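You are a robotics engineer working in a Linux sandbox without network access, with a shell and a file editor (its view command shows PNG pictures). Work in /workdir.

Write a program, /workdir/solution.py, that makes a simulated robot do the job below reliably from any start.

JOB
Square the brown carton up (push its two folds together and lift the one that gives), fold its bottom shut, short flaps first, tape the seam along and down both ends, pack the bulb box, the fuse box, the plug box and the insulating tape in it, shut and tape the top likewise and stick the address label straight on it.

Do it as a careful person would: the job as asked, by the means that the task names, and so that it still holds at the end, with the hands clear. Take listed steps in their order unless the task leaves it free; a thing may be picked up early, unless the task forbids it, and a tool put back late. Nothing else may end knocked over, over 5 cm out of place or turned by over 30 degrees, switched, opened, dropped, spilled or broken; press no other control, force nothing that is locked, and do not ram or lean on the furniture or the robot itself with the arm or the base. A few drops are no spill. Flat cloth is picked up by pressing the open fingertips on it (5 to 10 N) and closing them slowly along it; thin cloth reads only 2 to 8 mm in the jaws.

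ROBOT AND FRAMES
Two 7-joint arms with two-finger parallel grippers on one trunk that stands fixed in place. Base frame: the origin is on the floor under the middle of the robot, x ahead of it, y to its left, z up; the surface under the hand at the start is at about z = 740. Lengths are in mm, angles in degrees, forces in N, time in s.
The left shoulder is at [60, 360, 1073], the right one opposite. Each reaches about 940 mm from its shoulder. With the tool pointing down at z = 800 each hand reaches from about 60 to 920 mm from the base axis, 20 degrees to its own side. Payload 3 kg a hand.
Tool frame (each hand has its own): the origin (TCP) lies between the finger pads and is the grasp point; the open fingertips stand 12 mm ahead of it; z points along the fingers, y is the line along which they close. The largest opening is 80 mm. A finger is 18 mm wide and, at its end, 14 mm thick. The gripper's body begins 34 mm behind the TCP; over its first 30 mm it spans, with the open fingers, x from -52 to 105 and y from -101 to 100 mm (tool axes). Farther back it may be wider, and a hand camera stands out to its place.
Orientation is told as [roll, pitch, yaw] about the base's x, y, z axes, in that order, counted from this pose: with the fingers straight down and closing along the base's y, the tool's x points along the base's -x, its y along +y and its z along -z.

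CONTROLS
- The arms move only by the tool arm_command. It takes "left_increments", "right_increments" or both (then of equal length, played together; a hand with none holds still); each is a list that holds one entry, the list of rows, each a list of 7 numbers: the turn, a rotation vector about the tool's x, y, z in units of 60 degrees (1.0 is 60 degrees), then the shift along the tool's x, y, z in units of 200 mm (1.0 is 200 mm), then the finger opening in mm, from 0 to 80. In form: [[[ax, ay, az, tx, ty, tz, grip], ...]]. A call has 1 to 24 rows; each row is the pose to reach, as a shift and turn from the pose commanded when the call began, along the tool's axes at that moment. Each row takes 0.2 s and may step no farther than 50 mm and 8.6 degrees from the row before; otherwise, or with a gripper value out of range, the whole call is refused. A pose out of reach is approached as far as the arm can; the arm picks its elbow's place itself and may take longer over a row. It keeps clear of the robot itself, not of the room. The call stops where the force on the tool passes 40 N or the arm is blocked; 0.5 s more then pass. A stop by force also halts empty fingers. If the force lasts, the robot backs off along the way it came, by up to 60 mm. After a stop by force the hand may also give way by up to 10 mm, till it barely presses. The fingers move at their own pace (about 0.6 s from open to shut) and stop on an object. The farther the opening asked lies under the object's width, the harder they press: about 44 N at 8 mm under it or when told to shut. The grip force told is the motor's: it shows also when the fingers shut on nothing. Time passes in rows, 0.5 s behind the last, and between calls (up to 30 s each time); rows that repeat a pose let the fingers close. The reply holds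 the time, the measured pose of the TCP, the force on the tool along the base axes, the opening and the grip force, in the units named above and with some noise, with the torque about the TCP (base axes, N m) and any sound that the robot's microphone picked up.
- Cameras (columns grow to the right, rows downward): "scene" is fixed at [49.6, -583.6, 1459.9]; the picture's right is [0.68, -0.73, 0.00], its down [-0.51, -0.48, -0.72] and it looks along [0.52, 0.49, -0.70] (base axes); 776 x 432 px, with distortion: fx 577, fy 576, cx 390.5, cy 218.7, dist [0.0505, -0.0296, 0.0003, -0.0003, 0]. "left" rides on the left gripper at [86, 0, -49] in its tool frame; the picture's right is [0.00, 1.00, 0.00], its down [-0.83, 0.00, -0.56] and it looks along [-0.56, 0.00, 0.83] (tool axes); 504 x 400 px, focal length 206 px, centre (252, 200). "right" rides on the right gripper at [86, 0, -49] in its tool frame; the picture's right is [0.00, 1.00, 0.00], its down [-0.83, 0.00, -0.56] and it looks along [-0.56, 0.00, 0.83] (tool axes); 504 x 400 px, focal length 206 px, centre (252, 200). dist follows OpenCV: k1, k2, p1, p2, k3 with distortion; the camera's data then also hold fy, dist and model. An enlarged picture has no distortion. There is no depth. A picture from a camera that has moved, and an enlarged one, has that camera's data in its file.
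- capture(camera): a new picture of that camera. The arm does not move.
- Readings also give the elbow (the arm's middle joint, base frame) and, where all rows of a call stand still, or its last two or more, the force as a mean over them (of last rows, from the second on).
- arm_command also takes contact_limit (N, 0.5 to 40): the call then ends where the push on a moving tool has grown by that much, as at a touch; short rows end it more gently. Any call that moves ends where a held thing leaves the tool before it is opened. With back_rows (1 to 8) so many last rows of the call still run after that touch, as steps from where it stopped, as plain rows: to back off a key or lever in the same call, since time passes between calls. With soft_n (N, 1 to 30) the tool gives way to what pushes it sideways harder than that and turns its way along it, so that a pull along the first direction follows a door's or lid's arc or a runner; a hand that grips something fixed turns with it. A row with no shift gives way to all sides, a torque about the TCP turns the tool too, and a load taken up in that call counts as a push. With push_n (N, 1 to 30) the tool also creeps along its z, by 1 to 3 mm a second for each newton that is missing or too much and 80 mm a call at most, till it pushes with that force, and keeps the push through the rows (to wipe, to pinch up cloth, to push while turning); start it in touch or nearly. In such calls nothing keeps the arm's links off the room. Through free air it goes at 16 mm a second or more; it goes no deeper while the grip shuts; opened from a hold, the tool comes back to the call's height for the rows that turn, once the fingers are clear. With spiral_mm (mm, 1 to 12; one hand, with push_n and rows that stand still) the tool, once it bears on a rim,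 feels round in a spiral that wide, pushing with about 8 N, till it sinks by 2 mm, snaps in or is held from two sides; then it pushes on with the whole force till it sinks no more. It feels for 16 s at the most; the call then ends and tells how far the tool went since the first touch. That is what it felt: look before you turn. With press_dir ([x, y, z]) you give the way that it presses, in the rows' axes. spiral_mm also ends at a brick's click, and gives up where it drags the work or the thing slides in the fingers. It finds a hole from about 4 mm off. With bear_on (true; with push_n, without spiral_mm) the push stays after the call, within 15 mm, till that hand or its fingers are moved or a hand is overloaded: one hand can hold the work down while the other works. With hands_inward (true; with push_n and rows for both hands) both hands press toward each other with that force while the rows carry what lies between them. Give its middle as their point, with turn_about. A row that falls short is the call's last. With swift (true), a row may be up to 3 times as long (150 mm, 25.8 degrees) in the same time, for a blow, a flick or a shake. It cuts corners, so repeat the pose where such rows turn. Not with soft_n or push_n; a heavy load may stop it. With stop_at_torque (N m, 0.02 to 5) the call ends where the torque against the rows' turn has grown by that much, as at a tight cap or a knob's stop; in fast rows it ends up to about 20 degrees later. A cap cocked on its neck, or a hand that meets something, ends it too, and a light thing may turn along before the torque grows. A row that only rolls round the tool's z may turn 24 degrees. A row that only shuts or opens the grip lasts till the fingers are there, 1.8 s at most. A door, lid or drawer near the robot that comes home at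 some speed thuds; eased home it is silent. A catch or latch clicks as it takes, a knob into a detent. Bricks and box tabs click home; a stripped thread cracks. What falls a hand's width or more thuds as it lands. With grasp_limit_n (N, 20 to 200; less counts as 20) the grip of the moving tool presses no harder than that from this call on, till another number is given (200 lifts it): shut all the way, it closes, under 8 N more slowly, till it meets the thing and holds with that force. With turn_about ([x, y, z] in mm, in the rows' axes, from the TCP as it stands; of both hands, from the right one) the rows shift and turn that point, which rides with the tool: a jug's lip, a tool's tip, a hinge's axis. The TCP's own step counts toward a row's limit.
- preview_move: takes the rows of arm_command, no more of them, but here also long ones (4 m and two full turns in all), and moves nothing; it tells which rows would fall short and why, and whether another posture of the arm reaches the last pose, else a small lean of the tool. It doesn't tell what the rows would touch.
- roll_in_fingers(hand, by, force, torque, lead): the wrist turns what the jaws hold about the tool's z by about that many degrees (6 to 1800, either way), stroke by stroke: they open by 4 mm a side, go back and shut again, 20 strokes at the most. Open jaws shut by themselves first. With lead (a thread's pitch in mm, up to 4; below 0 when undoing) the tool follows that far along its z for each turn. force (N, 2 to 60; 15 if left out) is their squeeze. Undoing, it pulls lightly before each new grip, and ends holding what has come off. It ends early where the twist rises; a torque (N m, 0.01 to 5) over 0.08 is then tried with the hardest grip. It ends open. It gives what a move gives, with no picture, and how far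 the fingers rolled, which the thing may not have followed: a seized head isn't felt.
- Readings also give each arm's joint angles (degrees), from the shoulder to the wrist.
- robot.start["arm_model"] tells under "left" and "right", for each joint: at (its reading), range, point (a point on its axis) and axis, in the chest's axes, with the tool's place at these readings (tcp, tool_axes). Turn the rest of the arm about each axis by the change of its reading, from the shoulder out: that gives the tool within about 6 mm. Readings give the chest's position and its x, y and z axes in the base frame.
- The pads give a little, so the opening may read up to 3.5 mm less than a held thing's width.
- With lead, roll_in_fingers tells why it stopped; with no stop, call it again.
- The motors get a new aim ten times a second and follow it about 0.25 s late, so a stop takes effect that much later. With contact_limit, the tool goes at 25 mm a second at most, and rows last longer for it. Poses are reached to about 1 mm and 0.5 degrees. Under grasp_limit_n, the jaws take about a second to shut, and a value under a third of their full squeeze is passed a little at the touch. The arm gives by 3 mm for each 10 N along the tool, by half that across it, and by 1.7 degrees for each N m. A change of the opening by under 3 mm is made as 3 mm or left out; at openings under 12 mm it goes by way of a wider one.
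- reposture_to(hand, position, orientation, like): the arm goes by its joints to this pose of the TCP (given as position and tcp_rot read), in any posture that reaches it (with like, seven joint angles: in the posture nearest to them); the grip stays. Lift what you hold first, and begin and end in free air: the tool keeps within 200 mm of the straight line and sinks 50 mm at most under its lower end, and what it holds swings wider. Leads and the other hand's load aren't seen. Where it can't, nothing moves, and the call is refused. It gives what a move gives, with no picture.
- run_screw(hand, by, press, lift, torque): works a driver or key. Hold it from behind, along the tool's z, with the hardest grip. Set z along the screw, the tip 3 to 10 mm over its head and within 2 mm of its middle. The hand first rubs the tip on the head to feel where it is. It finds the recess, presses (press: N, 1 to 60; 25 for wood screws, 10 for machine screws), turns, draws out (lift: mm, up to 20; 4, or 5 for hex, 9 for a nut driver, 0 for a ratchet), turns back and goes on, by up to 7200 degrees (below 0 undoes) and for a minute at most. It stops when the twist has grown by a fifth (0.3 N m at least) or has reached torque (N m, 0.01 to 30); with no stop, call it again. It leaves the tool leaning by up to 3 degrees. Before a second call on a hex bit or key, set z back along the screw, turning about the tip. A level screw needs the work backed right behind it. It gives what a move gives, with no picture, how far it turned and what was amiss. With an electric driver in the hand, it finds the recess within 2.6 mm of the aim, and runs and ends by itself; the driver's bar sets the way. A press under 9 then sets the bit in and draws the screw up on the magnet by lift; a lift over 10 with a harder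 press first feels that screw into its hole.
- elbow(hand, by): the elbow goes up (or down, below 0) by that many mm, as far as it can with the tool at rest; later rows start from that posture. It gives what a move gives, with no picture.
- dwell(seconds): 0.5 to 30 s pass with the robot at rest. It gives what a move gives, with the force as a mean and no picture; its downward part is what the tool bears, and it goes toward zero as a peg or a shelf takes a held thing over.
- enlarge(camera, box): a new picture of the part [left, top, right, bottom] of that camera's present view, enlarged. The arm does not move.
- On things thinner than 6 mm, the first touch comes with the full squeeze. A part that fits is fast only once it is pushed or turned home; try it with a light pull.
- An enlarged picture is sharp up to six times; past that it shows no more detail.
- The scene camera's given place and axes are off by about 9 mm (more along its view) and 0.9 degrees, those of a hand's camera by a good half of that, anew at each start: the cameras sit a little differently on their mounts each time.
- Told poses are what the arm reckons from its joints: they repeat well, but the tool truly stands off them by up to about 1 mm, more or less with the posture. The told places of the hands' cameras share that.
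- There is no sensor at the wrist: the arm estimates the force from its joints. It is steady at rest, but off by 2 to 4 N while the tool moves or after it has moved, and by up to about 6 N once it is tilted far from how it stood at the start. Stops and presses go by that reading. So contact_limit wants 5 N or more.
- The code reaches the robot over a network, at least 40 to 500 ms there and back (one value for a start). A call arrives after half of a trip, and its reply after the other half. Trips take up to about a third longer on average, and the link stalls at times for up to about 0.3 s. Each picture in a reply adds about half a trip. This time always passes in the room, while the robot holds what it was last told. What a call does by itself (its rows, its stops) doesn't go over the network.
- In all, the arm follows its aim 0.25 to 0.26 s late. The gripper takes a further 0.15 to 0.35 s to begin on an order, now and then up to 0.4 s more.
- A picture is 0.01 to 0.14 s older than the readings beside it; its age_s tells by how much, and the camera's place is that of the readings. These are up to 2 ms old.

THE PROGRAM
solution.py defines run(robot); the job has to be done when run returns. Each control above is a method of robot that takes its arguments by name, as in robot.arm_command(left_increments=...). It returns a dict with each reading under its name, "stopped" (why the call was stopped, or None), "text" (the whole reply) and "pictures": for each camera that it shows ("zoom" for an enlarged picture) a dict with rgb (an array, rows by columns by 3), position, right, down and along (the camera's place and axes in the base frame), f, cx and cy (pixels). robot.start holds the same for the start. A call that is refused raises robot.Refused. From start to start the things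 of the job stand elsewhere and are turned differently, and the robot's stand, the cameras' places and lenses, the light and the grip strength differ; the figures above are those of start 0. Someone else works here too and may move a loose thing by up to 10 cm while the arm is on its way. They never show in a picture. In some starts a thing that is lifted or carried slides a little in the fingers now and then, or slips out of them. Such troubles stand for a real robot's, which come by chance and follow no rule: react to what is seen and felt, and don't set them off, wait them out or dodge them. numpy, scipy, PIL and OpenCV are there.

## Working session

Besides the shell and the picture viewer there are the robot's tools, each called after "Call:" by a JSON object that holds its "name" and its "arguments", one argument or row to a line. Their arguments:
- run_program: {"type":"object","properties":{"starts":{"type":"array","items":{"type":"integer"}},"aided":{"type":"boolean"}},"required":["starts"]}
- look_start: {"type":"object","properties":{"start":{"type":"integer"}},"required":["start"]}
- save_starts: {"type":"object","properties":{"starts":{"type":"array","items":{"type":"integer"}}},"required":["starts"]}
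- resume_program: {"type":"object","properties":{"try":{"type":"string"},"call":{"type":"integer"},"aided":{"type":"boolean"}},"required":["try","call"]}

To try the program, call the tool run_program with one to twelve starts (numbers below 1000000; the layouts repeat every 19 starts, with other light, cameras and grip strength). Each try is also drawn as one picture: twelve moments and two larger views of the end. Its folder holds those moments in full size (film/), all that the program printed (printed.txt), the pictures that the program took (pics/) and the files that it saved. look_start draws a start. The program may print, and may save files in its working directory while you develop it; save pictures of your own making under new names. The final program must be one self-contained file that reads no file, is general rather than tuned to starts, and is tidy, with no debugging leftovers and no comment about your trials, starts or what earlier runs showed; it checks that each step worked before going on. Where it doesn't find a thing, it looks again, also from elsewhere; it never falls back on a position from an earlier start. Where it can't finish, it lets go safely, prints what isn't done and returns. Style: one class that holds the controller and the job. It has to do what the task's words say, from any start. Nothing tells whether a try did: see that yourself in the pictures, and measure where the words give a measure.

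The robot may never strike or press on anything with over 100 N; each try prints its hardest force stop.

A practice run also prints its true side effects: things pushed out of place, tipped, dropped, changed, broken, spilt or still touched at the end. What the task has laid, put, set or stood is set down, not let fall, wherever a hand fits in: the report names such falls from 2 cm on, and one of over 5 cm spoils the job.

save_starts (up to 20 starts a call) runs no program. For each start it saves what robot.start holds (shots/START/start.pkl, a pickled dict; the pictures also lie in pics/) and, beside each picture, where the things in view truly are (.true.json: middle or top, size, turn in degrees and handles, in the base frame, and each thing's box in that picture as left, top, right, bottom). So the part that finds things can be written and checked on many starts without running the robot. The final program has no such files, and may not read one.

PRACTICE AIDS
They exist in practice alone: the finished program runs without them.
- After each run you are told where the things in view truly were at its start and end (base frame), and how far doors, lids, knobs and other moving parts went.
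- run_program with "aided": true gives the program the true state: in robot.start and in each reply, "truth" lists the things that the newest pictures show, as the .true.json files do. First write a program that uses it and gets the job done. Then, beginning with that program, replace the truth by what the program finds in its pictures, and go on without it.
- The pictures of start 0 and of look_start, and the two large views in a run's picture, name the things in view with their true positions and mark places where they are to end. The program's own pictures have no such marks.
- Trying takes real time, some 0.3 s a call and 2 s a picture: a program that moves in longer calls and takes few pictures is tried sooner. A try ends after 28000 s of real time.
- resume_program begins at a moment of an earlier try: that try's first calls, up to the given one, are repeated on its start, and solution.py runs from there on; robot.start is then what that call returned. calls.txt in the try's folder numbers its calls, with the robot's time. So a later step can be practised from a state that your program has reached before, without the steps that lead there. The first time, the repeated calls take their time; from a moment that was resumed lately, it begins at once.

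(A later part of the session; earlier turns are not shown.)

```bash
cd /workdir && cat src/d_job.py
```

```text
    # ------------------------------------------------------------------ where to work

    def frame_of(self, across):
        """The carton's place, with the yaw of the way ahead: along its length, or across it."""
        x, y, yaw = self.places['carton']
        return vec(x, y, wrap(yaw + 90 * across, 180))

    def station(self, outline, depth, works, arriving, gap=(25, 4), turns=(-10, 0, 10, 20, 30)):
        """The best place for the carton.  There its outline is clear of other things, it has so much depth of
        desk on the robot's side, and the arms can do the works, even if it comes to stand a little off.  Works are
        legs laid out round the origin, or functions that rate places.  Arriving rates the way to one place."""
        def rated(work, places, tries):
            return work(places) if callable(work) else self.rate(work, places, tries)[0]

        here = self.places['carton']
        xs = np.arange(self.desk + depth - 10, self.places['leaflet'][0] - 80, 15)
        ys = self.places['leaflet'][1] + np.arange(-240, 241, 24)
        places = np.array([*itertools.product(xs, ys, turns), self.frame_of(True), self.frame_of(False)])
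        costs = (penalty(self.room_on_way(outline, places, places, 1), *gap)
                 + penalty(places[:, 0] - self.desk - depth, 15, -15) + NO_GO * (np.abs(places[:, 2]) > 55)
                 + 0.01 * np.linalg.norm(places[:, :2] - here[:2], axis=1) + 0.02 * np.abs(places[:, 2]))
        for work in works:
            fit = costs < min(NO_GO, costs.min() + 40)
            costs[~fit] += NO_GO
            if fit.any():
                costs[fit] += rated(work, places[fit], 20)
        least, best = 2 * NO_GO, None
        for index in costs.argsort()[:80]:
            if costs[index] > min(least - 4, NO_GO):
                break
            way = arriving(places[index])
            if way < NO_GO and costs[index] + way < least:
                around = places[index] + np.array([(4, 4, 3), (4, -4, -3), (-4, 4, -3), (-4, -4, 3)])
                risk = np.mean(sum(rated(work, around, 40) for work in works) >= NO_GO)
                if costs[index] + way + 40 * risk < least:
                    least, best = costs[index] + way + 40 * risk, places[index]
        if best is None:
            raise RuntimeError('no room on the desk')
        return best

    def room_on_way(self, outline, starts, ends, count=10, name='carton'):
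        """The least gap between an outline of a thing and the others, on straight ways."""
        places = np.linspace(*np.broadcast_arrays(starts, ends), count)
        return gaps(laid_out(outline + 10 * UP, places), self.obstacles(name)).min((0, -1))

    def way_cost(self, outline, start, end):
        """How near the carton comes to other things on its way."""
        return penalty(self.room_on_way(outline, start, end), 20, min(5, self.room_on_way(outline, start, start) - 3))

    def work(self, legs, **outcome):
        """Runs legs on the carton and measures what came of it.  If they are cut short, the hands go back."""
        self.stage(legs)
        try:
            self.play(legs)
        except RuntimeError as trouble:
            print(f'Backing off: {trouble}')
            self.retrace()
            self.see_carton({}, outcome)
        else:
            self.see_carton(outcome, {})

    def cost_of(self, legs, but=('carton',)):
        return self.rate(legs, [ORIGIN], 40, but=but)[0][0]

    @staticmethod
    def circle(radius):
        return np.array([radius * ring / 4 * heading(turn)
                         for ring in (1, 2, 3, 4) for turn in range(0, 360, 60 // ring)])

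    @staticmethod
    def rectangle(ahead, aside):
        shares = np.linspace(-1, 1, 11)
        return np.array([(ahead * a, aside * b, 0) for a in shares for b in shares])

    # ------------------------------------------------------------------ squaring

    @staticmethod
    def fold_pose(hand, opened, lift, lean, force, slide):
        """The fingers' sides on one fold of the lying carton.  Its walls are opened by an angle, its long
        lower wall is lifted by another, and the corner that it stands on has slid so far to the right."""
        corner = vec(0, -35 - slide, TABLE + 3.2)
        folds = {'left': corner + 2 * HALF_LENGTH * vec(0, cos(lift), sin(lift)),
                 'right': corner + 2 * HALF_WIDTH * vec(0, -cos(opened - lift), sin(opened - lift))}
        axes = leaning(hand, lean[hand == 'right']) @ yawed(90 * SIDE[hand])
        squeeze = SIDE[hand] * unit(folds['right'] - folds['left']) * force / 2.75
        spot = vec(-8.7 - 3.3 * min(1, 1.3 * sin(min(opened, 90))), 0, 9.5 if hand == 'left' else 5)
        return touching(folds[hand] + squeeze, axes, spot, 40)

    def squaring(self):
        """Push the two folds together and lift the one that gives, past square, for the card springs back."""
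        def over(hand, height):
            return shifted(self.fold_pose(hand, 2, 0, (0, 0), -14, 0), height * UP)

        def away(hand, aside, height):
            return shifted(self.fold_pose(hand, 90, 11, (38, 0), -4, 145), vec(0, SIDE[hand] * aside, height))

        def arc(rows, step, wait=0):
            return both(self.fold_pose, rows, step=step, turn=4, wait=wait)

        return [both(over, [(140,), (16,)], step=25), both(over, [(0,)], step=4, hold=1),
                both(self.fold_pose, [(2, 0, (0, 0), 31, 0)], step=3),
                arc([(4, 0, (0, 0), 31, 0), (7, 0, (0, 0), 28, 0), (10, 0, (0, 0), 22, 0), (15, 1, (0, 0), 14, 0),
                     (20, 2, (0, 0), 8, 0)], 4),
                arc([(30, 5, (3, 0), 5, 10), (50, 12, (10, 0), 2, 40), (70, 22, (18, 0), 2, 70),
                     (90, 32, (26, 0), 1, 100), (110, 38, (35, 0), 1, 120), (120, 40, (40, 0), 1, 130),
                     (133, 47, (47, 7), 1, 130)], 8, 20),
                arc([(120, 40, (40, 0), 1, 130), (100, 28, (40, 0), 0, 140), (90, 20, (38, 0), 0, 145)], 8),
                arc([(90, 11, (38, 0), 0, 145)], 5),
                both(away, [(0, 0), (16, 3)], step=4), both(away, [(30, 60), (45, 170)], step=20)]

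    def dragging(self, start, end):
        """Slide the flat carton under the fingertips of both hands."""
        across = heading(90 - (start[2] + end[2]) / 2)
        flat = placed(self.shape_of('carton'), (0, 0, -90))

        def press(hand, place, height, apart, nearer):
            spot = np.clip(SIDE[hand] * apart * across + nearer * np.cross(UP, across), (-100, -160, 0), (100, 160, 0))
            spot += TABLE * UP
            top = 50 - 50 * ray_depths(spot + 50 * UP, spot + vec(20, 0, 0) * [[-1], [0], [1]], flat).min()
            return touching(place * (1, 1, 0) + yawed(place[2]) @ spot + (top + height) * UP,
                            yawed(-90 * SIDE[hand]) @ FINGERS_DOWN @ about(LEFT, 4), vec(0, 0, 12.5), 12)

        def legs(*spread):
            return [both(press, [(start, 130, *spread), (start, 15, *spread)]),
                    both(press, [(start, -3.5, *spread)], step=4, hold=1),
                    both(press, [(place, -3.5, *spread) for place in np.linspace(start, end, 7)], step=12),
                    both(press, [(end, 15, *spread)], step=6), both(press, [(end, 130, *spread)])]

        return min((legs(apart, nearer) for apart in (140, 115) for nearer in (0, 55)), key=self.cost_of)

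    def room_to_slide(self, starts, ends):
        """The flat carton's least gap from other things and from the desk's edge, on straight ways."""
        return np.minimum(self.room_on_way(self.rectangle(126, 187), starts, ends),
                          np.minimum(starts, ends)[..., 0] - self.desk - 50)

    def next_slide(self, here, goal):
        """Where to slide the flat carton first on a free way to the goal; None if there is no such way."""
        needed = min(self.room_to_slide(here, here) - 2, 6)
        if self.room_to_slide(here, goal) < needed:
            vias = (here + goal) / 2 + np.random.default_rng(3).normal(size=(400, 3)) * (45, 60, 25)
            vias = vias[self.room_to_slide(here, vias) > needed]
            rooms = self.room_to_slide(vias, goal)
            if not (rooms > needed).any():
                return None
            goal = vias[(np.minimum(rooms, 20) - 0.02 * np.abs(vias - goal).sum(1) - NO_GO * (rooms < needed)).argmax()]
        return here + (goal - here) / np.ceil(abs(goal[2] - here[2]) / 50 + 1e-6)

    def square_up(self):
        works = [self.squaring(), at_place(self.standing_up(ORIGIN, ORIGIN)[:2], (0, -70, 0))]
        for _ in range(8):
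            here = vec(*self.places['carton'][:2], wrap(self.places['carton'][2] + 90))

            def sliding(place):
                if np.abs(place - here).max() < 1:
                    return 0
                end = self.next_slide(here, place)
                return NO_GO if end is None else 8 + 5 * (np.abs(end - place).max() > 1)

            goal = self.station(self.rectangle(126, 187), 85, works, sliding, (8, -8))
            if np.abs(goal - here).max() < 1:
                break
            end = self.next_slide(here, goal)
            self.work(self.dragging(here, end), place=end - (0, 0, 90))
        else:
            raise RuntimeError('the flat carton does not slide')
        self.work(at_place(self.squaring(), here), place=here - 70 * heading(here[2] + 90) - (0, 0, 90), skew=0)
        if 12 < abs(self.skew) < 80:
            raise RuntimeError('the carton did not stay square')
        return abs(self.skew) < 12

    # ------------------------------------------------------------------ turning the carton

    @staticmethod
    def pad_pose(hand, place, level, half, lean, tilt, offset):
        """The edge of the outer finger's pad on a side wall; the offset from the middle tilts with the hand."""
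        turn = yawed(place[2]) @ about(LEFT, tilt)
        point = vec(place[0], place[1], level) + turn @ (offset + SIDE[hand] * half * LEFT)
        return touching(point, turn @ leaning(hand, lean), vec(0, SIDE[hand] * 40, 12), 80)

    def standing_up(self, start, end):
        """Take the lying carton by its end walls and stand it on its far flaps."""
        low, high = MIDDLE_LEVEL['lying'], MIDDLE_LEVEL['inverted']
        grip = HALF_LENGTH - 0.5

        def pads(hand, place, level, half, tilt):
            return self.pad_pose(hand, place, level, half, 40, tilt, about(LEFT, 15) @ UP * 47)

        swing = [(start + share * (end - start), TABLE + (low - TABLE) * cos(90 * share)
                  + (high - TABLE) * sin(90 * share) + (22 if share < 1 else 10), grip, 90 * share - 15)
                 for share in np.linspace(0, 1, 10)]
        return [both(pads, [(start, low + 100, 130, -15), (start, low, 130, -15)]),
                both(pads, [(start, low, grip, -15)], step=4, hold=2), both(pads, swing, step=20, turn=5),
                both(pads, [(end, high, grip, 75)], step=4, hold=1), both(pads, [(end, high, 126, 75)], step=5),
                both(pads, [(end, high + 150, 135, 75), (end, high + 170, 145, 55)])]

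    def stand_up(self):
        start = self.frame_of(True)
        end = self.station(self.circle(140), 85, [self.short_folding('inverted'), self.standing_up(ORIGIN, ORIGIN)[3:]],
                           lambda place: self.cost_of(self.standing_up(start, place))
                           + self.way_cost(self.rectangle(120, 114), start, place))
        self.work(self.standing_up(start, end), stance='inverted', place=end - (0, 0, 90), skew=0, flaps=OPEN)
        return self.stance == 'inverted'

    def tipping(self, start, end, second):
        """Take the carton by its long walls and tip it a quarter turn toward the robot."""
        before, after = (MIDDLE_LEVEL[stance] for stance in (('inverted', 'on end'), ('on end', 'upright'))[second])
        contact, grip, lift, rise = (((0, 0, 34), 73.5, 10, 0), ((25, 0, 95.5), 70, 15, 48.5))[second]

        def pads(hand, place, level, half, tilt):
            return self.pad_pose(hand, place, level, half, 55, tilt, about(LEFT, -55) @ contact)

        ahead = heading(end[2])
        swing = [(start + share * (end + 25 * second * ahead - start),
                  TABLE + (before - TABLE) * cos(90 * share) + (after - TABLE) * sin(90 * share) + lift + rise * share,
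                  grip, 55 - 90 * share) for share in np.linspace(0, 1, 13)]
        return [both(pads, [(start, before + 90, 105, 55), (start, before, 97, 55)]),
                both(pads, [(start, before, grip, 55)], step=4, hold=2), both(pads, swing, step=20, turn=5),
                both(pads, [(end + 5 * second * ahead, after + 10 + 18 * second, grip, -35),
                            (end, after + 3.5 * second, grip, -35)], step=5, hold=1),
                both(pads, [(end, after + 3.5 * second, 94, -35)], step=5),
                both(pads, [(end - 25 * ahead, after + 35, 115, -35),
                            (end + 20 * ahead, after + 130 + 60 * second, 145, -5)])]

    def tip_on_end(self):
        self.doable(self.tipping(ORIGIN, ORIGIN, 0)[:2], False)
        start = self.frame_of(False)
        end = self.station(self.rectangle(150, 85), 70,
                           [self.tipping(ORIGIN, ORIGIN, 0)[3:], self.tipping(ORIGIN, ORIGIN, 1)[:3]],
                           lambda place: self.cost_of(self.tipping(start, place, 0))
                           + self.way_cost(self.rectangle(125, 80), start, place))
        self.work(self.tipping(start, end, 0), stance='on end', place=end + (0, 0, 180), skew=0, flaps=OPEN)
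        return self.stance == 'on end'

    def tip_upright(self):
        start = self.frame_of(False)
        end = self.station(self.circle(140), 110,
                           [self.tipping(ORIGIN, ORIGIN, 1)[3:], self.spreading(), self.raising(), self.packing_costs],
                           lambda place: self.cost_of(self.tipping(start, place, 1)) + self.crowding(place)
                           + self.way_cost(self.rectangle(115, 80), start, place))
        self.work(self.tipping(start, end, 1), stance='upright', place=end, skew=0, flaps=OPEN)
        return self.stance == 'upright'

    def carrying(self, hand, flap, flip, end):
        """Pinch one upright flap and carry the carton along the desk to a place."""
        start = self.places['carton']
        half, wall = (HALF_LENGTH, SHORT_WALL) if flap % 2 else (HALF_WIDTH, LONG_WALL)
        spot = (heading(90 * flap - 90) * (half + CARD / 2 - 55 * sin(self.flaps[flap]))
                + (MIDDLE_LEVEL[self.stance] + wall + 55) * UP)

        def pinch(share, height, opening):
            pose = spot + height * UP, yawed(90 * flap + flip) @ FINGERS_DOWN, opening
            return pose_at(pose, start + share * (end - start))

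        return [{hand: [pinch(0, 80, 40), pinch(0, 0, 40)], 'step': 20}, {hand: [pinch(0, 0, 0)], 'hold': 4},
                {hand: [pinch(share, 2, 0) for share in np.linspace(0, 1, 11)] + [pinch(1, 0, 0)],
                 'step': 12, 'turn': 4},
                {hand: [pinch(1, 0, 40)], 'hold': 3}, {hand: [pinch(1, 80, 40)], 'step': 25}]
< truncated lines 258-772 >
...+ np.abs(holds + (0, 0, 4)) @ (0.02, 0.05, 0.6) + 0.04 * width
                if costs.min() < NO_GO:
                    yield turn, holds, poses, costs

    def crowding(self, place):
        """How much an open carton at the place hinders the taking of the goods that are yet to be packed."""
        carton, names = placed(carton_shape('upright', 0, SPREAD), place), [n for n in GOODS if n not in self.packed]
        total = 0
        for number, name in enumerate(names):
            if gaps(vec(*self.places[name][:2], TABLE + 100), carton) < 130:
                solids = self.obstacles('carton', *names[:number + 1]) + carton
                total += min([40] + [costs.min() for *_, costs in self.grasps(name, self.places[name], solids)]) - 2
        return total

    def transfers(self, name, source, spot, yaws, longest=100):
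        """Ways to take one of the goods from a place and set it on a spot, with the hand at one of the yaws
        there: (cost, hand, grasp, release, the thing's place after it), the best first."""
        others = self.obstacles(name, 'carton')
        solids = others + placed(self.shape_of('carton'), self.places['carton'])
        ways = []
        for (turn, holds, grasps, taking), yaw in itertools.product(self.grasps(name, source, solids, longest), yaws):
            releases = self.holding(self.lies[name], spot, yaw, holds, grasps[0][2])
            if spot[2] > TABLE:
                costs = taking + self.inside_costs(self.hull_of(releases)) + self.tightness(releases, others)
            else:
                costs = taking + self.tightness(releases, solids)
            best = costs.argmin()
            for hand in HANDS * bool(costs[best] < NO_GO):
                reaching = sum(self.cost_of([{hand: [self.over(pose), pose]}], self.small_things())
                               for pose in (grasps[best], releases[best]))
                ways.append((costs[best] + reaching, hand, grasps[best], releases[best], vec(*spot[:2], yaw - turn)))
        return sorted((way for way in ways if way[0] < NO_GO), key=lambda way: way[0])

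    @staticmethod
    def small_things():
        return (*GOODS, 'carton', 'label')

    @staticmethod
    def over(pose):
        return shifted(pose, UP * (975 - pose[0][2]))

    def packings(self, name, source):
        aside, under, longest = SLOTS[name]
        frame = self.frame_of(False)
        spot = frame * (1, 1, 0) + aside * self.packing_side * heading(frame[2] + 90)
        spot[2] = TABLE + CARD + (self.lies[under][2] if under else 0)
        return self.transfers(name, source, spot, [frame[2] - 90, frame[2] + 90], longest)

    def next_transfer(self, name):
        """The way into the carton, or to a free spot from where there is one.  Also gives which of the two."""
        source = self.places[name]
        direct = self.packings(name, source)
        if direct and direct[0][0] < 28:
            return direct[0], True
        frame = self.frame_of(False)
        spots = np.array([(x, y, TABLE) for x in np.arange(self.desk + 55, 700, 25) for y in np.arange(-200, 300, 25)])
        costs = (penalty(gaps(spots + 10 * UP, self.obstacles(name)), 110, 50)
                 + 0.01 * np.linalg.norm(spots[:, :2] - (450, frame[1] + 200), axis=1))
        best = (direct[0][0], direct[0], True) if direct else (2 * NO_GO, None, False)
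        for _ in range(5):
            spot = spots[costs.argmin()]
            costs[np.linalg.norm(spots - spot, axis=1) < 60] += NO_GO
            for way in self.transfers(name, source, spot, [-90, -45, 0, 45, 90])[:6]:
                onward = self.packings(name, way[4])
                if onward and way[0] + onward[0][0] + 8 < best[0]:
                    best = (way[0] + onward[0][0] + 8, way, False)
            if best[0] < 30:
                break
        return best[1:]

    def take(self, name, hand, grasp):
        """Looks at one of the goods from close by and lifts it.  False if it has to be tried anew."""
        self.stage([{hand: [self.over(grasp), grasp]}], self.small_things())
        self.play([{hand: [shifted(grasp, 110 * UP)]}])
        before = self.places[name]
        if self.find_near(hand, name) < 6:
            turn = yawed(self.places[name][2] - before[2])
            grasp = self.places[name] * (1, 1, 0) + turn @ (grasp[0] - before * (1, 1, 0)), turn @ grasp[1], grasp[2]
            self.play([{hand: [shifted(grasp, 35 * UP)]}])
            if self.lower(hand, grasp, 9):
                self.grip(hand, 0, grasp_limit_n=20)
                if min(abs(self.opening(hand) - side) for side in self.lies[name][:2]) < 5:
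                    self.pick_up(hand, name, functools.partial(self.set_down, name, hand, grasp, self.places[name]))
                    self.loads[hand] = np.array([(0, 0, 10, 55)])
                    self.play([{hand: [shifted(self.over(grasp), 0, 0)]}])
                    return True
        self.retrace()
        self.find_again(name)
        return False

    def set_down(self, name, hand, release, place, below=0, above=15):
        """Lowers one of the goods till it bears on something, which may be so much below or above what is planned."""
        self.stage([{hand: [shifted(self.over(release), 0, 0), shifted(release, 0, 0)]}], self.small_things())
        self.play([{hand: [shifted(release, 150 * UP, 0)]}])
        self.lower(hand, shifted(release, (1 - below) * UP, 0), 14, 4 if below else 8)
        if not self.holds(hand):
            raise RuntimeError('the ' + name + ' has slipped out')
        if self.aim[hand][0][2] > release[0][2] + above:
            self.packing_side *= -1
            self.play([{hand: [shifted(self.over(release), 0, 0)], 'step': 20}])
            raise RuntimeError('the ' + name + ' does not go down')
        opening = min(self.opening(hand) + 16, 80)
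        self.grip(hand, opening, grasp_limit_n=200)
        self.put_down(hand, name, place)
        self.play([{hand: [shifted(self.over(release), 0, opening)], 'step': 20}])

    def pack(self, name):
        for _ in range(4):
            if name in self.packed:
                break
            way, inside = self.next_transfer(name)
            if way is None:
                self.carry_for([self.raising(), self.packing_costs], False, 110, self.crowding)
                continue
            _, hand, grasp, release, place = way
            if not self.take(name, hand, grasp):
                continue
            if inside and self.jumbled:
                height = release[0][2] - grasp[0][2]
                self.set_down(name, hand, release, place, height, self.top() - TABLE - 10 - height - self.lies[name][2])
            else:
                self.set_down(name, hand, release, place)
            if inside:
                del self.things[name]
                if not self.find_inside([self.look(hand)], name):
                    self.find_again(name)
        return name in self.packed

    # ------------------------------------------------------------------ the label

    @staticmethod
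    def label_pose(edge, flip, x, z, pitch, opening):
        """Fingers one over the other, their tips so far beyond and above the label's near edge."""
        axes = axes_from(vec(cos(pitch), 0, -sin(pitch)), flip * vec(sin(pitch), 0, cos(pitch)))
        return touching(edge + vec(x, 0, z), axes, vec(0, 0, 12), opening)

    def label_taking(self, hand, flip):
        def tips(*rows):
            return [self.label_pose(vec(-57, 0, LABEL_LEVEL), flip, x, z, 38, opening) for x, z, opening in rows]

        return [{hand: tips((-50, 110, 30), (-35, 3, 30)), 'step': 15}, {hand: tips((14, 0, 30)), 'step': 5, 'hold': 1},
                {hand: tips((19, 12, 30)), 'step': 4}, {hand: tips((19, 13, 0)), 'hold': 6},
                {hand: tips((21, 28, 0), (27, 38, 0), (29, 51, 0), (35, 62, 0)), 'step': 4},
                {hand: tips((35, 150, 0)), 'step': 8}]

    def label_laying(self, hand, flip):
        def tips(*rows):
            return [self.label_pose(vec(-57, LABEL_ASIDE, self.top()), flip, *row) for row in rows]

        return [{hand: tips((48, 150, 38, 0), (48, 80, 38, 0)), 'step': 6, 'hold': 1},
                {hand: tips((47, 72, 38, 0), (36, 62, 38, 0), (30, 50, 40, 0), (28, 38, 42, 0), (26, 28, 46, 0),
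                            (26, 20, 50, 0)), 'step': 3, 'hold': 1},
                {hand: tips((26, 20, 50, 12)), 'hold': 3}, {hand: tips((0, 45, 50, 12)), 'step': 3},
                {hand: tips((-30, 110, 50, 12)), 'step': 10}]

    def label_pressing(self, hand, flip):
        """Both fingertips on each third of the label."""
        def tips(x, z):
            return touching(vec(x, LABEL_ASIDE, self.top() + z), yawed(90 - 90 * flip) @ FINGERS_DOWN, 12 * UP, 24)

        return [{hand: [tips(x, z) for z in heights]} for x in (-42, 0, 42) for heights in ((25, 6), (-6,), (25,))]

    def label_seen(self):
        """The label's place on the carton, from the carton's own; None if it isn't seen there."""
        frame = self.frame_of(False)
        hand = self.face(vec(*frame[:2], self.top()), (260, 320), range(-60, 61, 30), (75, 85))
        view = self.look(hand, self.things['carton'], 20)
        shape = [solid((0, 0, self.top() - TABLE), (57, 38, 0.2), colour='white')]
        quality, place = self.locate([view], shape, frame, 90, 45, 10)
        return (place - frame) @ yawed(frame[2]) if quality > 0.15 else None

    def label(self):
        if not self.label_taken or self.label_seen() is None:
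            hand = self.face(vec(*self.places['label'][:2], LABEL_LEVEL), (220, 280), range(-60, 61, 30), (65, 80))
            if self.find_near(hand, 'label') > 10:
                self.find_again('label')
            self.lay_label()
        place = self.label_seen()
        if place is None:
            return False
        frame = self.frame_of(False)
        frame += yawed(frame[2]) @ (place - LABEL_ASIDE * LEFT)
        legs = min((at_place(self.label_pressing(hand, flip), frame) for hand in HANDS for flip in (1, -1)),
                   key=self.cost_of)
        hand, = legs[0]
        self.stage(legs)
        for near, down, up in zip(legs[::3], legs[1::3], legs[2::3]):
            self.play([dict(near, hold=2)])
            self.feel(hand, rows_between(self.aim, down, 1.5, 1)[hand], lambda force, _: force[2] > 9)
            self.play([up])
        self.rise()
        if abs(place[2]) > 5:
            print(f'The label sits {abs(place[2]):.0f} degrees askew.')
        return True

    def steadied(self, laying, hand):
        """The laying of the label, with a hand on the carton while the finger is pulled off the glue."""
        def legs(azimuth, aside):
            over, near, down = ([pose_at(shifted(self.holding_down(88, z, azimuth), aside * LEFT), frame)]
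                                for z in (130, 20, -4))
            return [*laying[:2], {hand: over + near}, {hand: down, 'step': 6, 'hold': 2}, *laying[2:],
                    {hand: over, 'step': 15}]

        frame = self.frame_of(False)
        ways = [legs(SIDE[hand] * azimuth, 0) for azimuth in (0, 25, 50, 75)]
        cost, way = min(((self.cost_of(way), way) for way in ways), key=lambda option: option[0])
        return way if cost < NO_GO else laying

    def lay_label(self):
        """Peels the label off its feeder by its near edge and lays it on the carton, the far edge first."""
        def lay():
            self.perform(self.steadied(laying, HANDS[hand == 'left']))
            self.empty(hand)

        hand, flip = min(itertools.product(HANDS, (1, -1)), key=lambda way: (
            self.rate(self.label_taking(*way), [self.places['label']], 60, but=['label'])[0][0]
            + min(self.rate(self.label_laying(*way), [self.frame_of(False)], 60)[0][0], 60)))
        laying = self.doable(self.label_laying(hand, flip), False)
        self.perform(at_place(self.label_taking(hand, flip), self.places['label']), ('label', 'carton'))
        self.label_taken = True
        self.held, self.loads[hand] = (hand, 'label', lay), np.array([(0, -flip * 30, 45, 55)])
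        lay()

    # ------------------------------------------------------------------ the job

    def pick_up(self, hand, name, put_back):
        self.held = (hand, name, put_back)
        del self.things[name]

    def put_down(self, hand, name, place):
        self.empty(hand)
        self.note(name, place)

    def empty(self, hand):
        self.held, self.loads[hand], self.seat, self.trail = None, NO_LOAD, GUN_SEAT, []

    def holds(self, hand):
        return self.opening(hand) > 10 and self.now[hand + '_grip_force'] > 5

    def let_go(self):
        """Takes the hands off the work, puts back what they hold, and finds what they have dropped."""
        self.now = self.robot.dwell(seconds=1)
        self.rise()
        if self.held:
            hand, name, put_back = self.held
            if name == 'label' or self.holds(hand):
                put_back()
            else:
                self.grip(hand, 80, grasp_limit_n=200)
                self.empty(hand)
                self.places[name] = vec(*self.aim[hand][0][:2], 0)
                self.find_again(name)
        if self.desk:
            self.see_carton()

    def attempt(self, step):
        """Runs a step, if the hands are empty, and tells whether it has worked."""
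        for action in [step] * (not self.held) + [self.let_go] * 2:
            try:
                return bool(action())
            except (RuntimeError, ValueError, LookupError, self.robot.Refused) as trouble:
                print(f'Trouble: {trouble}')
        return False

    def steps(self):
        def shutting(end):
            return [(f'folding the short {end} flaps', self.fold_short),
                    (f'folding the long {end} flaps', self.fold_long), (f'taping the {end}', self.tape)]

        return [('finding the things', self.survey), ('squaring the carton', self.square_up),
                ('standing it up', self.stand_up), *shutting('bottom'), ('putting the tape gun back', self.fetch_gun),
                ('tipping it on end', self.tip_on_end), ('tipping it upright', self.tip_upright),
                ('spreading the flaps', self.spread_flaps),
                *[(f'packing the {name}', functools.partial(self.pack, name)) for name in GOODS],
                ('raising the flaps', self.raise_flaps), *shutting('top'), ('sticking the label on', self.label),
                ('putting the tape gun back', self.fetch_gun), ('clearing the hands', self.clear)]

    def clear(self):
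        self.stage([])
        return True

    def run(self):
        steps = self.steps()
        for number, (_, step) in enumerate(steps):
            if not any(self.attempt(step) for _ in range(4)):
                print('Not done: ' + ', '.join(name for name, _ in steps[number:-1]) + '.')
                self.attempt(self.clear)
                return


def run(robot):
    Packer(robot).run()
```

```bash
cd /workdir && sed -n 258,520p src/d_job.py
```

```text
    def hugging(self, across, end):
        """Take the carton between the pads of both hands and slide it along the desk to a place."""
        start, way = self.frame_of(across), end - self.places['carton']

        def pads(hand, share, height, gap):
            half = (HALF_LENGTH if across else HALF_WIDTH) + CARD + gap
            return self.pad_pose(hand, start + share * way, self.top() - 22 + height, half, 48, 0, ORIGIN)

        return [both(pads, [(0, 90, 30), (0, 0, 20)]), both(pads, [(0, 0, -5)], step=4, hold=2),
                both(pads, [(share, 2, -5) for share in np.linspace(0, 1, 7)], step=10, turn=4, hold=1),
                both(pads, [(1, 0, 18)], step=5), both(pads, [(1, 110, 32)])]

    def carries(self, end):
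        """The ways to take the carton to a place: by a flap that stands up, or else by its walls."""
        if self.flaps[::2].max() > 25:
            return [self.hugging(across, end) for across in (False, True)]
        flaps = (0, 2) if self.flaps[::2].min() > -25 else (1, 3)
        return [self.carrying(*way, end) for way in itertools.product(HANDS, flaps, (0, 180))]

    def best_carrying(self, frame, across):
        """The cost, the legs and the end of the easiest carry to a station; no legs if the carton stands there."""
        x, y, yaw = start = self.places['carton']
        turn = wrap(frame[2] + 90 * across - yaw, 180)
        if np.linalg.norm(frame - (x, y, frame[2] + 2 * turn)) < 10:
            return 0, None, start
        plans = [(NO_GO, [], start)]
        for change in (turn, turn - 180 * np.sign(turn)):
            end = vec(*frame[:2], yaw + change)
            cost = 3 + 0.02 * abs(change) + self.way_cost(self.rectangle(114, 79), start, end)
            if abs(change) < 135 and cost < NO_GO:
                plans += [(cost + self.cost_of(legs), legs, end) for legs in self.carries(end)]
        return min(plans, key=lambda plan: plan[0])

    def carry_for(self, works, across, depth=85, extra=lambda place: 0, outline=None, **choice):
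        """Sets the carton where the works can be done, with its length along the way ahead or across it."""
        frame = self.station(self.circle(140) if outline is None else outline, depth, works,
                             lambda place: self.best_carrying(place, across)[0] + extra(place), **choice)
        for _ in range(4):
            _, legs, end = self.best_carrying(frame, across)
            if not legs:
                return
            self.work(legs, place=end)

    # ------------------------------------------------------------------ flaps

    @staticmethod
    def flap_pose(hand, stance, long, angle, radius, lean, gap=0, hook=False):
        """The inner fingertip on the flap at the hand's side: on its outside, or hooked behind it."""
        k = SIDE[hand]
        hinge = vec(0, k * ((HALF_WIDTH if long else HALF_LENGTH) + CARD / 2),
                    MIDDLE_LEVEL[stance] + (LONG_WALL if long else SHORT_WALL))
        tip, outside = vec(0, -k * sin(angle), cos(angle)), vec(0, k * cos(angle), sin(angle))
        edge = 52 if angle + lean < 90 and not hook else 40
        return touching(hinge + radius * tip + outside * (CARD / 2 + gap) * (-1 if hook else 1),
                        leaning(hand, lean), vec(0, -k * edge, 12), 80)

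    def short_folding(self, stance):
        """Both short flaps, pressed well past level and held there, so that they spring back to level."""
        def tips(hand, *row):
            return self.flap_pose(hand, stance, False, *row)

        return [both(tips, [(0, 140, 30, 25), (0, 50, 30, 18)], step=25),
                both(tips, [(angle, 50, 30 - angle / 6) for angle in range(0, 91, 10)], step=8,
                     options={'contact_limit': 20}),
                both(tips, [(angle, 48 - (angle - 90) * 0.15, 15) for angle in range(100, 151, 10)], step=12, wait=15),
                both(tips, [(angle, 45, 15) for angle in range(140, 64, -15)], step=12),
                both(tips, [(50, 50, 20), (10, 150, 30)], step=25)]

    def long_folding(self, stance):
        def tips(hand, *row):
            return self.flap_pose(hand, stance, True, *row)

        return [both(tips, [(0, 150, 42, 25), (0, 52, 42, 18)]),
                both(tips, [(angle, 52 - angle / 9, 42) for angle in range(0, 91, 10)], step=8, wait=12),
                both(tips, [(75, 45, 42), (60, 48, 42), (45, 50, 42, 5), (20, 150, 42, 20)], step=15)]

    def spreading(self, most=90):
        """Bend the long flaps outward."""
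        def hooks(hand, angle, radius, gap=0):
            return self.flap_pose(hand, 'upright', True, -angle, radius, 22 - min(angle, most) / 8, gap, True)

        return [both(hooks, [(0, 150, 12), (0, 56, 12)], step=25),
                both(hooks, [(angle, 56) for angle in np.linspace(10, most, 9)], step=8, wait=12),
                both(hooks, [(most * 2 / 3, 56), (most / 3, 56, 5), (most / 6, 150)], step=15)]

    def raising(self):
        """Bring the long flaps back up.  They stay leaning out a little, or the short ones would jam on them."""
        def tips(hand, *row):
            return self.flap_pose(hand, 'upright', True, *row)

        return [both(tips, [(-35, 170, 35, 20), (-50, 100, 35, 20), (-50, 62, 35, 14)], step=20),
                both(tips, [(angle, 60, 35) for angle in (-40, -30, -20, -10, 0, 8)], step=8, hold=10),
                both(tips, [(-15, 60, 35, 5), (-18, 150, 35, 10)], step=15)]

    def doable(self, legs, across):
        """Lays legs out on the carton, after carrying it elsewhere if the arms can't run them where it stands."""
        frame = self.frame_of(across)
        if abs(frame[2]) > 55 or self.rate(legs, [frame], 150)[0][0] >= NO_GO:
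            self.carry_for([legs], across)
        return at_place(legs, self.frame_of(across))

    def spread_flaps(self):
        """Makes room for the hand."""
        self.work(self.doable(self.spreading(), False), flaps=SPREAD)
        return self.flaps[::2].max() < -40

    def raise_flaps(self):
        self.see_carton()
        legs = self.raising() if self.flaps[::2].max() < 0 else self.spreading(22)
        self.work(self.doable(legs, False), flaps=(-6, 0, -6, 0))
        return self.flaps[::2].max() < 0 and self.flaps[::2].min() > -22

    def fold_short(self):
        if self.stance == 'upright' and self.flaps[::2].max() > 2:
            self.raise_flaps()
        self.work(self.doable(self.short_folding(self.stance), True), flaps=(self.flaps[0], 90, self.flaps[2], 90))
        return self.flaps[1::2].min() > 82

    def stroke_costs(self, places, tries=24):
        self.hold_gun(GUN_SEAT)
        costs = self.rate(self.whole_stroke(), places, tries)[0]
        self.loads['right'] = NO_LOAD
        return costs

    def carry_to_tape(self, *works):
        def gun_access(place):
            here = self.things['carton']
            self.things['carton'] = placed([bounds(carton_shape(self.stance, 0, SPRUNG))], place)
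            cost = self.cost_of(self.gun_taking(), ['tape gun'])
            self.things['carton'] = here
            return cost

        later = self.tipping(ORIGIN, ORIGIN, 0)[:2] if self.stance == 'inverted' else self.label_laying('left', 1)
        self.carry_for([self.stroke_costs, *works, later], False, 112, gun_access, turns=(10, 20, 30, 40, 50))

    def fold_long(self):
        """Folds the long flaps at the place where the seam will be taped.  They spring half open again."""
        if self.flaps[::2].max() < 15:
            self.carry_to_tape(self.long_folding(self.stance))
        self.work(at_place(self.long_folding(self.stance), self.frame_of(False)), flaps=SPRUNG)
        self.strokes = self.strokes_seen = 0
        return self.flaps[::2].min() > 35

    # ------------------------------------------------------------------ taping

    def top(self):
        return MIDDLE_LEVEL[self.stance] + LONG_WALL + CARD / 2

    def wielding(self, pose):
        """The hand's pose that gives the held gun a pose."""
        return touching(pose[0], pose[1] @ about(LEFT, -self.seat[2]), vec(self.seat[0], 0, self.seat[1]), pose[2])

    def hold_gun(self, seat):
        self.seat = seat
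        self.loads['right'] = np.column_stack([GUN_SPHERES[:, :3] @ about(LEFT, -seat[2]) + (seat[0], 0, seat[1]),
                                               GUN_SPHERES[:, 3]])

    def rolling(self, x, z, tilt, pry=0):
        """The pose that has the roller so far beyond and above the middle of the carton's top.  With pry the
        hand turns on against the grip, which then presses the roller to a wall like a spring."""
        along, aside = vec(-sin(tilt), 0, -cos(tilt)), vec(cos(tilt), 0, -sin(tilt))
        position, axes, opening = self.wielding(
            touching(vec(x, 0, self.top() + z), axes_from(np.cross(-along, aside), aside), ROLLER, 0))
        return position, axes @ yawed(pry), opening

    def holding_down(self, x, z, azimuth):
        """One fingertip on each long flap, with the hand leaning toward an azimuth."""
        axes = yawed(azimuth) @ about(LEFT, 28) @ yawed(180) @ FINGERS_DOWN
        return touching(vec(x, 0, self.top() + z), axes, vec(9, 0, 12), 80)

    def taping(self, level=ROLLER_RADIUS, near=-ROLLER_OUT, pry=12):
        """The stroke, part by part.  The roller goes up the far end, along the seam at a level, down the near
        end and away till the tape parts.  The left hand holds the flaps down ahead of it, then behind it."""
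        gun, holder, far = self.rolling, self.holding_down, ROLLER_OUT
        return {
            'to far end': [{'left': [holder(-50, 100, 126)], 'right': [gun(140, 110, -6)]},
                           {'left': [holder(-50, 40, 126)]}, {'left': [holder(-50, -4, 126)], 'step': 8, 'hold': 2},
                           {'right': [gun(140, 40, -6), gun(136, -44, -6)], 'step': 15}],
            'up': [{'right': [gun(far, -44, -6, pry), gun(far, -8, -6, pry)]}],
            'to top': [{'right': [gun(far, -8, -6), gun(far + 5, -8, -6)], 'step': 4, 'turn': 3},
                       {'right': [gun(far + 5, 26, -8), gun(96, 26, -11)], 'step': 8, 'hold': 1}],
            'tacking': [{'right': [gun(96, level, -11), gun(50, level, -11)], 'step': 5, 'hold': 2}],
            'along': [{'left': [holder(-50, 20, 126)], 'step': 6}, {'left': [shifted(holder(0, 60, 100), 150 * LEFT)]},
                      {'right': [gun(-104, level, -11)], 'step': 7, 'hold': 2},
                      {'right': [gun(-104, level + 12, -11), gun(-125, 26, -35)], 'step': 8},
                      {'left': [holder(60, 50, 80)]}, {'left': [holder(60, -4, 80)], 'step': 6, 'hold': 2},
                      {'right': [gun(-far - 12, 22, -72), gun(-far - 12, -7, -72)], 'step': 10, 'turn': 4, 'hold': 2}],
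            'down': [{'right': [gun(near, -7, -72, -pry), gun(near, -42, -72, -pry)]}],
            'away': [{'right': [gun(near - 24, -40, -72, -pry), gun(near - 48, -35, -60), gun(-210, -35, -30),
                                gun(-250, -35, 0)], 'step': 10, 'turn': 4, 'hold': 1},
                     {'right': [gun(-250, 100, 0)], 'step': 25}, {'left': [holder(60, 130, 80)], 'step': 15}]}

    def whole_stroke(self):
        return sum(self.taping().values(), [])

    def over_gun(self, place, height, opening, back=0):
        return self.wielding((place * (1, 1, 0) + (TABLE + 29 + height) * UP - back * heading(place[2]),
                              yawed(place[2]) @ FINGERS_DOWN, opening))

    def gun_taking(self, place=None):
        return [{'right': [self.over_gun(self.places['tape gun'] if place is None else place, height, 60, back)
                           for height, back in ((150, 14), (0, 14), (0, 0), (220, 0))]}]

    def take_gun(self):
        """Takes the gun by its handle, right behind the roll.  One that has fallen is first laid right."""
        def over(*rows):
            return [self.over_gun(self.places['tape gun'], *row) for row in rows]

        for _ in range(6):
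            if self.lies['tape gun'] or self.cost_of(self.gun_taking(), ['tape gun']) >= NO_GO:
                self.right_gun()
                continue
            self.stage(self.gun_taking(), ['tape gun'])
            if self.find_near('right', 'tape gun') < 10:
                self.play([{'right': over((150, 44, 14), (40, 44, 14))}])
                if self.lower('right', *over((0, 44, 14)), 12):
                    self.play([{'right': over((0, 30, 14)), 'hold': 2}, {'right': over((0, 30)), 'step': 3, 'hold': 2}])
                    self.grip('right', 0, grasp_limit_n=200)
                    width = self.opening('right')
                    self.play([{'right': over((20, 0)), 'step': 5, 'hold': 2}])
                    if abs(width - HANDLE) < 2.5 and abs(self.opening('right') - width) < 0.45:
                        if self.gun_home is None:
                            self.gun_home = self.places['tape gun']
                        self.pick_up('right', 'tape gun', self.return_gun)
                        self.hold_gun(GUN_SEAT)
                        return self.play([{'right': over((220, 0)), 'step': 20}])
                self.retrace()
            self.find_again('tape gun')
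        raise RuntimeError('cannot take the tape gun')

    def right_gun(self):
        """Brings a fallen gun a step nearer to lying on its plate at its place."""
        if self.gun_home is None:
            self.gun_home = self.places['tape gun']
        cost, taking, finish = min(self.topplings() if self.lies['tape gun'] % 180 else self.swings(),
                                   key=lambda way: way[0])
        if cost >= NO_GO:
            return self.make_room()
        self.stage(at_place(taking, self.places['tape gun']), ['tape gun'])
        if self.find_near('right', 'tape gun') < 10:
            *approach, down, up = at_place(taking, self.places['tape gun'])
            self.play(approach)
            if self.lower('right', *down['right'], 12):
                self.grip('right', 0, grasp_limit_n=20)
            if self.holds('right') and self.opening('right') < HANDLE + 13:
                self.pick_up('right', 'tape gun', finish)
                self.play([up])
                finish()
            else:
                self.retrace()
        self.find_again('tape gun')

    def make_room(self):
        """Moves the carton away from the gun and from the gun's place."""
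        def nearness(places):
            return sum(np.maximum(280 - np.linalg.norm(places[:, :2] - spot, axis=1), 0) ** 2 / 1500 for spot in spots)

        spots = [(place + along * heading(place[2]))[:2] for place in (self.places['tape gun'], self.gun_home)
                 for along in (-80, 150)]
        before = self.places['carton']
        self.carry_for([nearness], False, outline=self.rectangle(114, 79))
        if np.linalg.norm(self.places['carton'] - before) < 10:
```

```bash
cd /workdir && sed -n 520,775p src/d_job.py
```

```text
        if np.linalg.norm(self.places['carton'] - before) < 10:
            raise RuntimeError('the tape gun lies out of reach')

    def topplings(self):
        """Ways to roll the gun off its edge by its handle, best onto its plate: cost, legs and how to finish."""
        def finish():
            self.grip('right', 70, grasp_limit_n=200)
            self.put_down('right', 'tape gun', place)
            self.move(step=8, right=[shifted(self.aim['right'], -70 * self.aim['right'][1][:, 2])])

        place, roll = self.places['tape gun'], self.lies['tape gun']
        for side, (flip, pitch), above in itertools.product((1, -1), ((0, 0), (0, 20), (180, -30)), (150, 80)):
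            axes = about(LEFT, pitch) @ yawed(flip) @ FINGERS_DOWN
            legs = [{'right': [(vec(-45, 0, TABLE + (19 if roll > 0 else 30) + height), axes, 60)]}
                    for height in (above, 35, 0)]
            legs.append({'right': [(vec(-45, 35 * side, TABLE + 58), about(AHEAD, -42 * side) @ axes, 0)],
                         'turn': 4, 'hold': 2})
            bed = next(stacked(placed([solid((x, 70 * side, 30), ORIGIN) for x in (0, 90, 180)], place)))
            yield (self.cost_of(at_place(legs, place), ['tape gun']) + 20 * (side * roll < 0) + 0.2 * abs(pitch)
                   - 0.05 * above + 40 * (gaps(bed, self.obstacles('tape gun')).min() < 50)), legs, finish

    @staticmethod
    def swinging(flip, *rows):
        """The hand on the end of the gun's handle, which slopes by an angle down to the nose.  The nose is drawn
        back by so much and lifted by so much."""
        return {'right': [(vec(206 - back - 286 * cos(slope), 0, TABLE + 286 * sin(slope) + lift),
                           about(LEFT, -pitch) @ yawed(flip) @ FINGERS_DOWN, opening)
                          for slope, back, lift, pitch, opening in rows], 'step': 12}

    def swings(self):
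        """Ways to lift the gun lightly by the end of its handle, so that it hangs, and lay it on its plate."""
        def finish(laying, place):
            self.loads['right'] = np.array([(0, 0, 70, 35), (0, 0, 165, 75), (0, 0, 245, 45)])
            self.perform(at_place(laying, place), list(self.things))
            self.grip('right', 56, grasp_limit_n=200)
            self.lies['tape gun'] = 0
            self.put_down('right', 'tape gun', place)
            self.rise()

        for flip, leans in ((0, (0, -20)), (180, (0, 25))):
            cost, *bed = min(self.gun_layings((flip + self.lies['tape gun']) % 360), key=lambda way: way[0])
            for lean, back, pitch, above in itertools.product(leans, (0, 140, 280), (0, -25, 25), (150, 80)):
                rows = [(slope, back * (1 - cos(slope)), 0, lean + (pitch - lean) * slope / 90, 0)
                        for slope in range(10, 81, 10)]
                legs = [self.swinging(flip, (5, 0, lift, lean, 56)) for lift in (above, 30, 0)]
                legs.append(self.swinging(flip, *rows, (85, back, 60, pitch, 0)))
                yield (cost + self.cost_of(at_place(legs, self.places['tape gun']), ['tape gun']) + 0.01 * back
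                       + 0.05 * (abs(pitch) - above) + 0.2 * abs(lean)), legs, functools.partial(finish, *bed)

    def gun_layings(self, flip):
        """Ways to lay the hanging gun down, at or near its place, where it can be taken again: cost, legs and place."""
        shifts = np.array(list(itertools.product((0, -40, 40, 80), (0, -40, 40, 80), range(-180, 180, 30))), float)
        places = self.gun_home + shifts
        places += 55 * (heading(self.gun_home[2]) - np.array([heading(yaw) for yaw in places[:, 2]]))
        room = self.room_on_way(self.rectangle(150, 60) + (55, 15, 0), places, places, 1, 'tape gun')
        ahead = places[:, 0] + np.minimum(0, 200 * cos(places[:, 2])) - self.desk
        costs = (np.abs(shifts) @ (0.05, 0.05, 0.04) + penalty(np.minimum(room, ahead), 30, 5) * shifts.any(1)
                 + self.rate(self.gun_taking(ORIGIN), places, but=['tape gun'])[0])
        for least in (0, -20)[:1 + (flip == 0)]:
            rows = [(90, 30, 60, 0, 0), (90, 20, 45, 30, 0), (90, 0, 12, 30, 0)]
            rows += [(slope, 40 * sin(2 * slope), 0, np.clip(slope - 35 + least, least, 30), 0)
                     for slope in range(80, 9, -10)]
            legs = [self.swinging(flip, *rows, (6, 0, 0, least, 0))]
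            total = costs + self.rate(legs, places, but=['tape gun'])[0] - 0.2 * least
            yield total.min(), legs, places[total.argmin()]

    def see_gun(self):
        """Measures with the left camera how the hanging gun lies in the jaws.  False if it isn't seen."""
        position, axes = self.pose('right')

        def build(seat):
            return moved(held_gun_shape(seat), position, axes), None

        ahead = np.degrees(np.arctan2(axes[1, 1], axes[0, 1]))
        self.face(position - 40 * UP, (300, 360), ahead + vec(-30, -15, 0), (0, 15, 30), ['left'],
                  right=[self.aim['right']])
        views = [self.look('left', build(self.seat)[0], 40)]
        fits = [self.fit(views, build, self.seat + (slid, 0, turned), (12, 5, 8), (), (14, 9, 5, 3))
                for slid in (0, -15) for turned in (0, -10, 10)]
        seat, seen, good = max(fits, key=lambda fit: fit[2].sum())
        if good.sum() < 0.4 * (seen.sum() + 10):
            return False
        self.hold_gun(seat)
        return True

    def return_gun(self):
        def over(*rows):
            return [self.over_gun(self.gun_home, *row) for row in rows]

        way = [{'right': over((220, 0), (0, 0))}]
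        self.stage(way, () if self.cost_of(way, ()) < NO_GO else list(self.things))
        self.play([{'right': over((45, 0))}])
        self.lower('right', *over((0, 0)), 12, 4)
        self.grip('right', 34)
        leaving = [{'right': [shifted(self.aim['right'], -8 * heading(self.gun_home[2]), 44)], 'step': 4},
                   {'right': over((150, 44, 14)), 'step': 20}]
        self.put_down('right', 'tape gun', self.gun_home)
        self.play(leaving)
        if self.find_near('right', 'tape gun') > 25:
            self.find_again('tape gun')
        self.gun_home = None

    def press_tail(self, pose_of, heights):
        """Rolls tape onto an end wall.  At each height the hand pries on till the tape is heard to unroll, or
        till something else than the jaws gives way.  Gives the last pry."""
        pry, shut = 0, self.opening('right')
        for height in heights:
            rips = self.rips
            for pry in np.arange(pry, 21, 1.5):
                self.play([{'right': [pose_of(height, pry)], 'step': 4, 'hold': 2}])
                if self.rips > rips or pry - 2.9 * (self.opening('right') - shut) > 6.5:
                    break
        return pry

    def stroke(self):
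        """Draws one length of tape.  The roller feels for the carton's top and for its near end."""
        frame = self.frame_of(False)

        def gun(*row):
            return pose_at(self.rolling(*row), frame)

        def go(part, **felt):
            self.play(at_place(self.taping(**felt)[part], frame))

        self.stage(at_place(self.whole_stroke(), frame))
        self.see_gun()
        self.stage(at_place(self.whole_stroke(), frame))
        go('to far end')
        self.press_tail(lambda z, pry: gun(ROLLER_OUT, z, -6, pry), (-44, -27, -8))
        go('to top')
        rips, levels = self.rips, np.arange(21, 2, -1.5)
        level = levels[self.feel('right', [gun(96, z, -11) for z in levels], lambda force, _: force[2] > 8.5)]
        go('tacking', level=level)
        if self.rips == rips:
            raise RuntimeError('the tape does not stick')
        go('along', level=level)
        rips, walls = self.rips, np.arange(-9, 16, 1.5) - ROLLER_OUT
        near = walls[self.feel('right', [gun(x, -7, -72) for x in walls], lambda force, parted: (
            self.rips > rips or parted > 0.5 or force @ heading(frame[2]) < -8))]
        pry = self.press_tail(lambda z, pry: gun(near, z - min(pry, 6), -72, -pry), (-7, -25, -43)[self.rips > rips:])
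        go('away', near=near, pry=pry)

    def tape_seen(self, end):
        """Whether tape covers one half of the seam, and on how many of three spots down that end it lies.
        Glare can hide it, so what isn't seen is looked for from another side too."""
        frame = self.frame_of(False) + (0, 0, 90 - 90 * end)
        origin, axes = vec(frame[0], frame[1], self.top()), yawed(frame[2])
        wall = HALF_LENGTH + CARD
        corner = origin + axes @ vec(wall, 0, -10)
        spots = [(x, 0) for x in range(15, 101, 17)] + [(wall, z) for z in (-13, -30, -48)]

        def band(view, x, z):
            """Whether the colour changes at one edge of the band at least."""
            points = np.array([[(x, y + dy, z + dz) for dy in range(-3, 4) for dz in (-2, 0, 2)]
                               for y in (-34, -14, 14, 34)])
            colours = np.median(self.sample(view['chroma'], self.project(view, origin + points @ axes.T), np.nan), 1)
            return (np.linalg.norm(colours[[1, 2]] - colours[[0, 3]], axis=1) > 0.17).any()

        seen, azimuths = np.zeros(len(spots), bool), frame[2] + 180 + np.arange(-60, 61, 20)
        for _ in range(2):
            hand = self.face(corner, (230, 280), azimuths, (45, 55))
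            view = self.look(hand, [solid(corner, ORIGIN)], 110)
            seen |= [band(view, *spot) for spot in spots]
            if seen[:6].sum() > 3 and seen[6:].all():
                break
            along = view['axes'][:, 2]
            azimuths = azimuths[np.abs(wrap(azimuths - np.degrees(np.arctan2(along[1], along[0])))) > 30]
        return seen[:6].sum() > 3, seen[6:].sum()

    def taped(self):
        """Whether tape lies along the seam and down both ends.  After a second stroke, shorter tails will do."""
        self.see_carton({'flaps': SHUT})
        seams, tails = zip(*map(self.tape_seen, (1, -1)))
        if not any(seams):
            self.see_carton({'flaps': SPRUNG})
        return all(seams) and min(tails) >= (3 if self.strokes < 2 else 2)

    def tape(self):
        """Draws a length of tape, unless one has been drawn that is yet to be looked at."""
        if self.strokes == self.strokes_seen:
            self.fetch_gun()
            if self.stroke_costs([self.frame_of(False)], 150)[0] >= NO_GO:
                self.carry_to_tape()
            self.take_gun()
            self.stroke()
            self.strokes += 1
            self.return_gun()
        done = self.taped()
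        self.strokes_seen = self.strokes
        return done

    def fetch_gun(self):
        """Takes the gun back to its place if it has been left elsewhere."""
        if self.gun_home is not None:
            self.take_gun()
            self.return_gun()
        return True

    # ------------------------------------------------------------------ packing

    def packing_costs(self, places):
        """How well the goods can be brought to a carton at each of the places."""
        def putting(hand, k):
            axes = yawed(-90 * k) @ FINGERS_DOWN @ about(LEFT, 18)
            return self.rate([{hand: [(vec(0, 10 * k, z), axes, 60) for z in (990, 800)]}], places)[0]

        puts = {hand: np.minimum(putting(hand, -1), putting(hand, 1)) for hand in HANDS}
        costs = 0
        for name in GOODS.keys() - self.packed:
            x, y, _ = self.places[name]
            spots = [(x, y, yaw) for yaw in range(0, 360, 45)]
            picks = {hand: np.sort(self.rate([{hand: [(UP * z, FINGERS_DOWN, 60) for z in (980, 790)]}], spots,
                                             but=list(self.things))[0])[2] for hand in HANDS}
            costs += np.minimum(np.min([picks[hand] + puts[hand] for hand in HANDS], 0), 30) / 2
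            costs += penalty(np.linalg.norm(places[:, :2] - (x, y), axis=1), 260, 120) / 2
        return costs

    def inside_costs(self, points):
        """How tight the open carton is for sets of points that come down into it.  The long flaps give."""
        frame = self.frame_of(False)
        _, aside, above = np.abs((points - vec(*frame[:2], 0)) @ yawed(frame[2])).T
        beyond, above = aside - HALF_WIDTH, above - self.top()
        least, most = (np.maximum(-beyond, above * sin(angle) - beyond * cos(angle)).min(0) for angle in (50, 78))
        return penalty(most, 10, 2) + 0.25 * np.maximum(3 - least, 0)

    @staticmethod
    def holding(size, point, yaw, holds, opening):
        """Poses of the hand on a thing that stands on a point.  A hold is a pitch, and a spot on the thing."""
        return [(point + max(size[2] + rise, 18) * UP - offset * heading(yaw),
                 yawed(yaw) @ FINGERS_DOWN @ about(LEFT, pitch), opening) for pitch, offset, rise in holds]

    @staticmethod
    def hull_of(poses):
        points = hand_points(poses[0][2])
        return np.array([position + points @ axes.T for position, axes, _ in poses])

    def tightness(self, poses, solids):
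        """How near the hand comes to the solids and to the desk, on its way down to each of the poses."""
        points = self.hull_of(poses) + UP * np.arange(0, 71, 14)[:, None, None, None]
        near = [part for part in solids if gaps(poses[0][0], [part]) < 330]
        return penalty(np.minimum(gaps(points, near), points[..., 2] - TABLE + 6).min((0, 2)), 9, 2)

    def grasps(self, name, source, solids, longest=100):
        """For each way round that the jaws can take one of the goods: its turn, holds, poses and their costs."""
        size, round_ = self.lies[name], name == 'insulating tape'
        for turn in range(0, 360, 30 if round_ else 90):
            length, width = size[:2] if turn % 180 == 0 else size[1::-1]
            if width <= 70 and length <= longest:
                reach = 0 if round_ else length / 2 - 12
                holds = np.array(list(itertools.product(
                    range(-10, 31, 5), np.unique(np.linspace(-reach, reach, 7)), (-4, 1))))
                poses = self.holding(size, vec(*source[:2], TABLE), source[2] + turn, holds, min(80, width + 20))
                costs = self.tightness(poses, solids) + np.abs(holds + (0, 0, 4)) @ (0.02, 0.05, 0.6) + 0.04 * width
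                if costs.min() < NO_GO:
                    yield turn, holds, poses, costs
```

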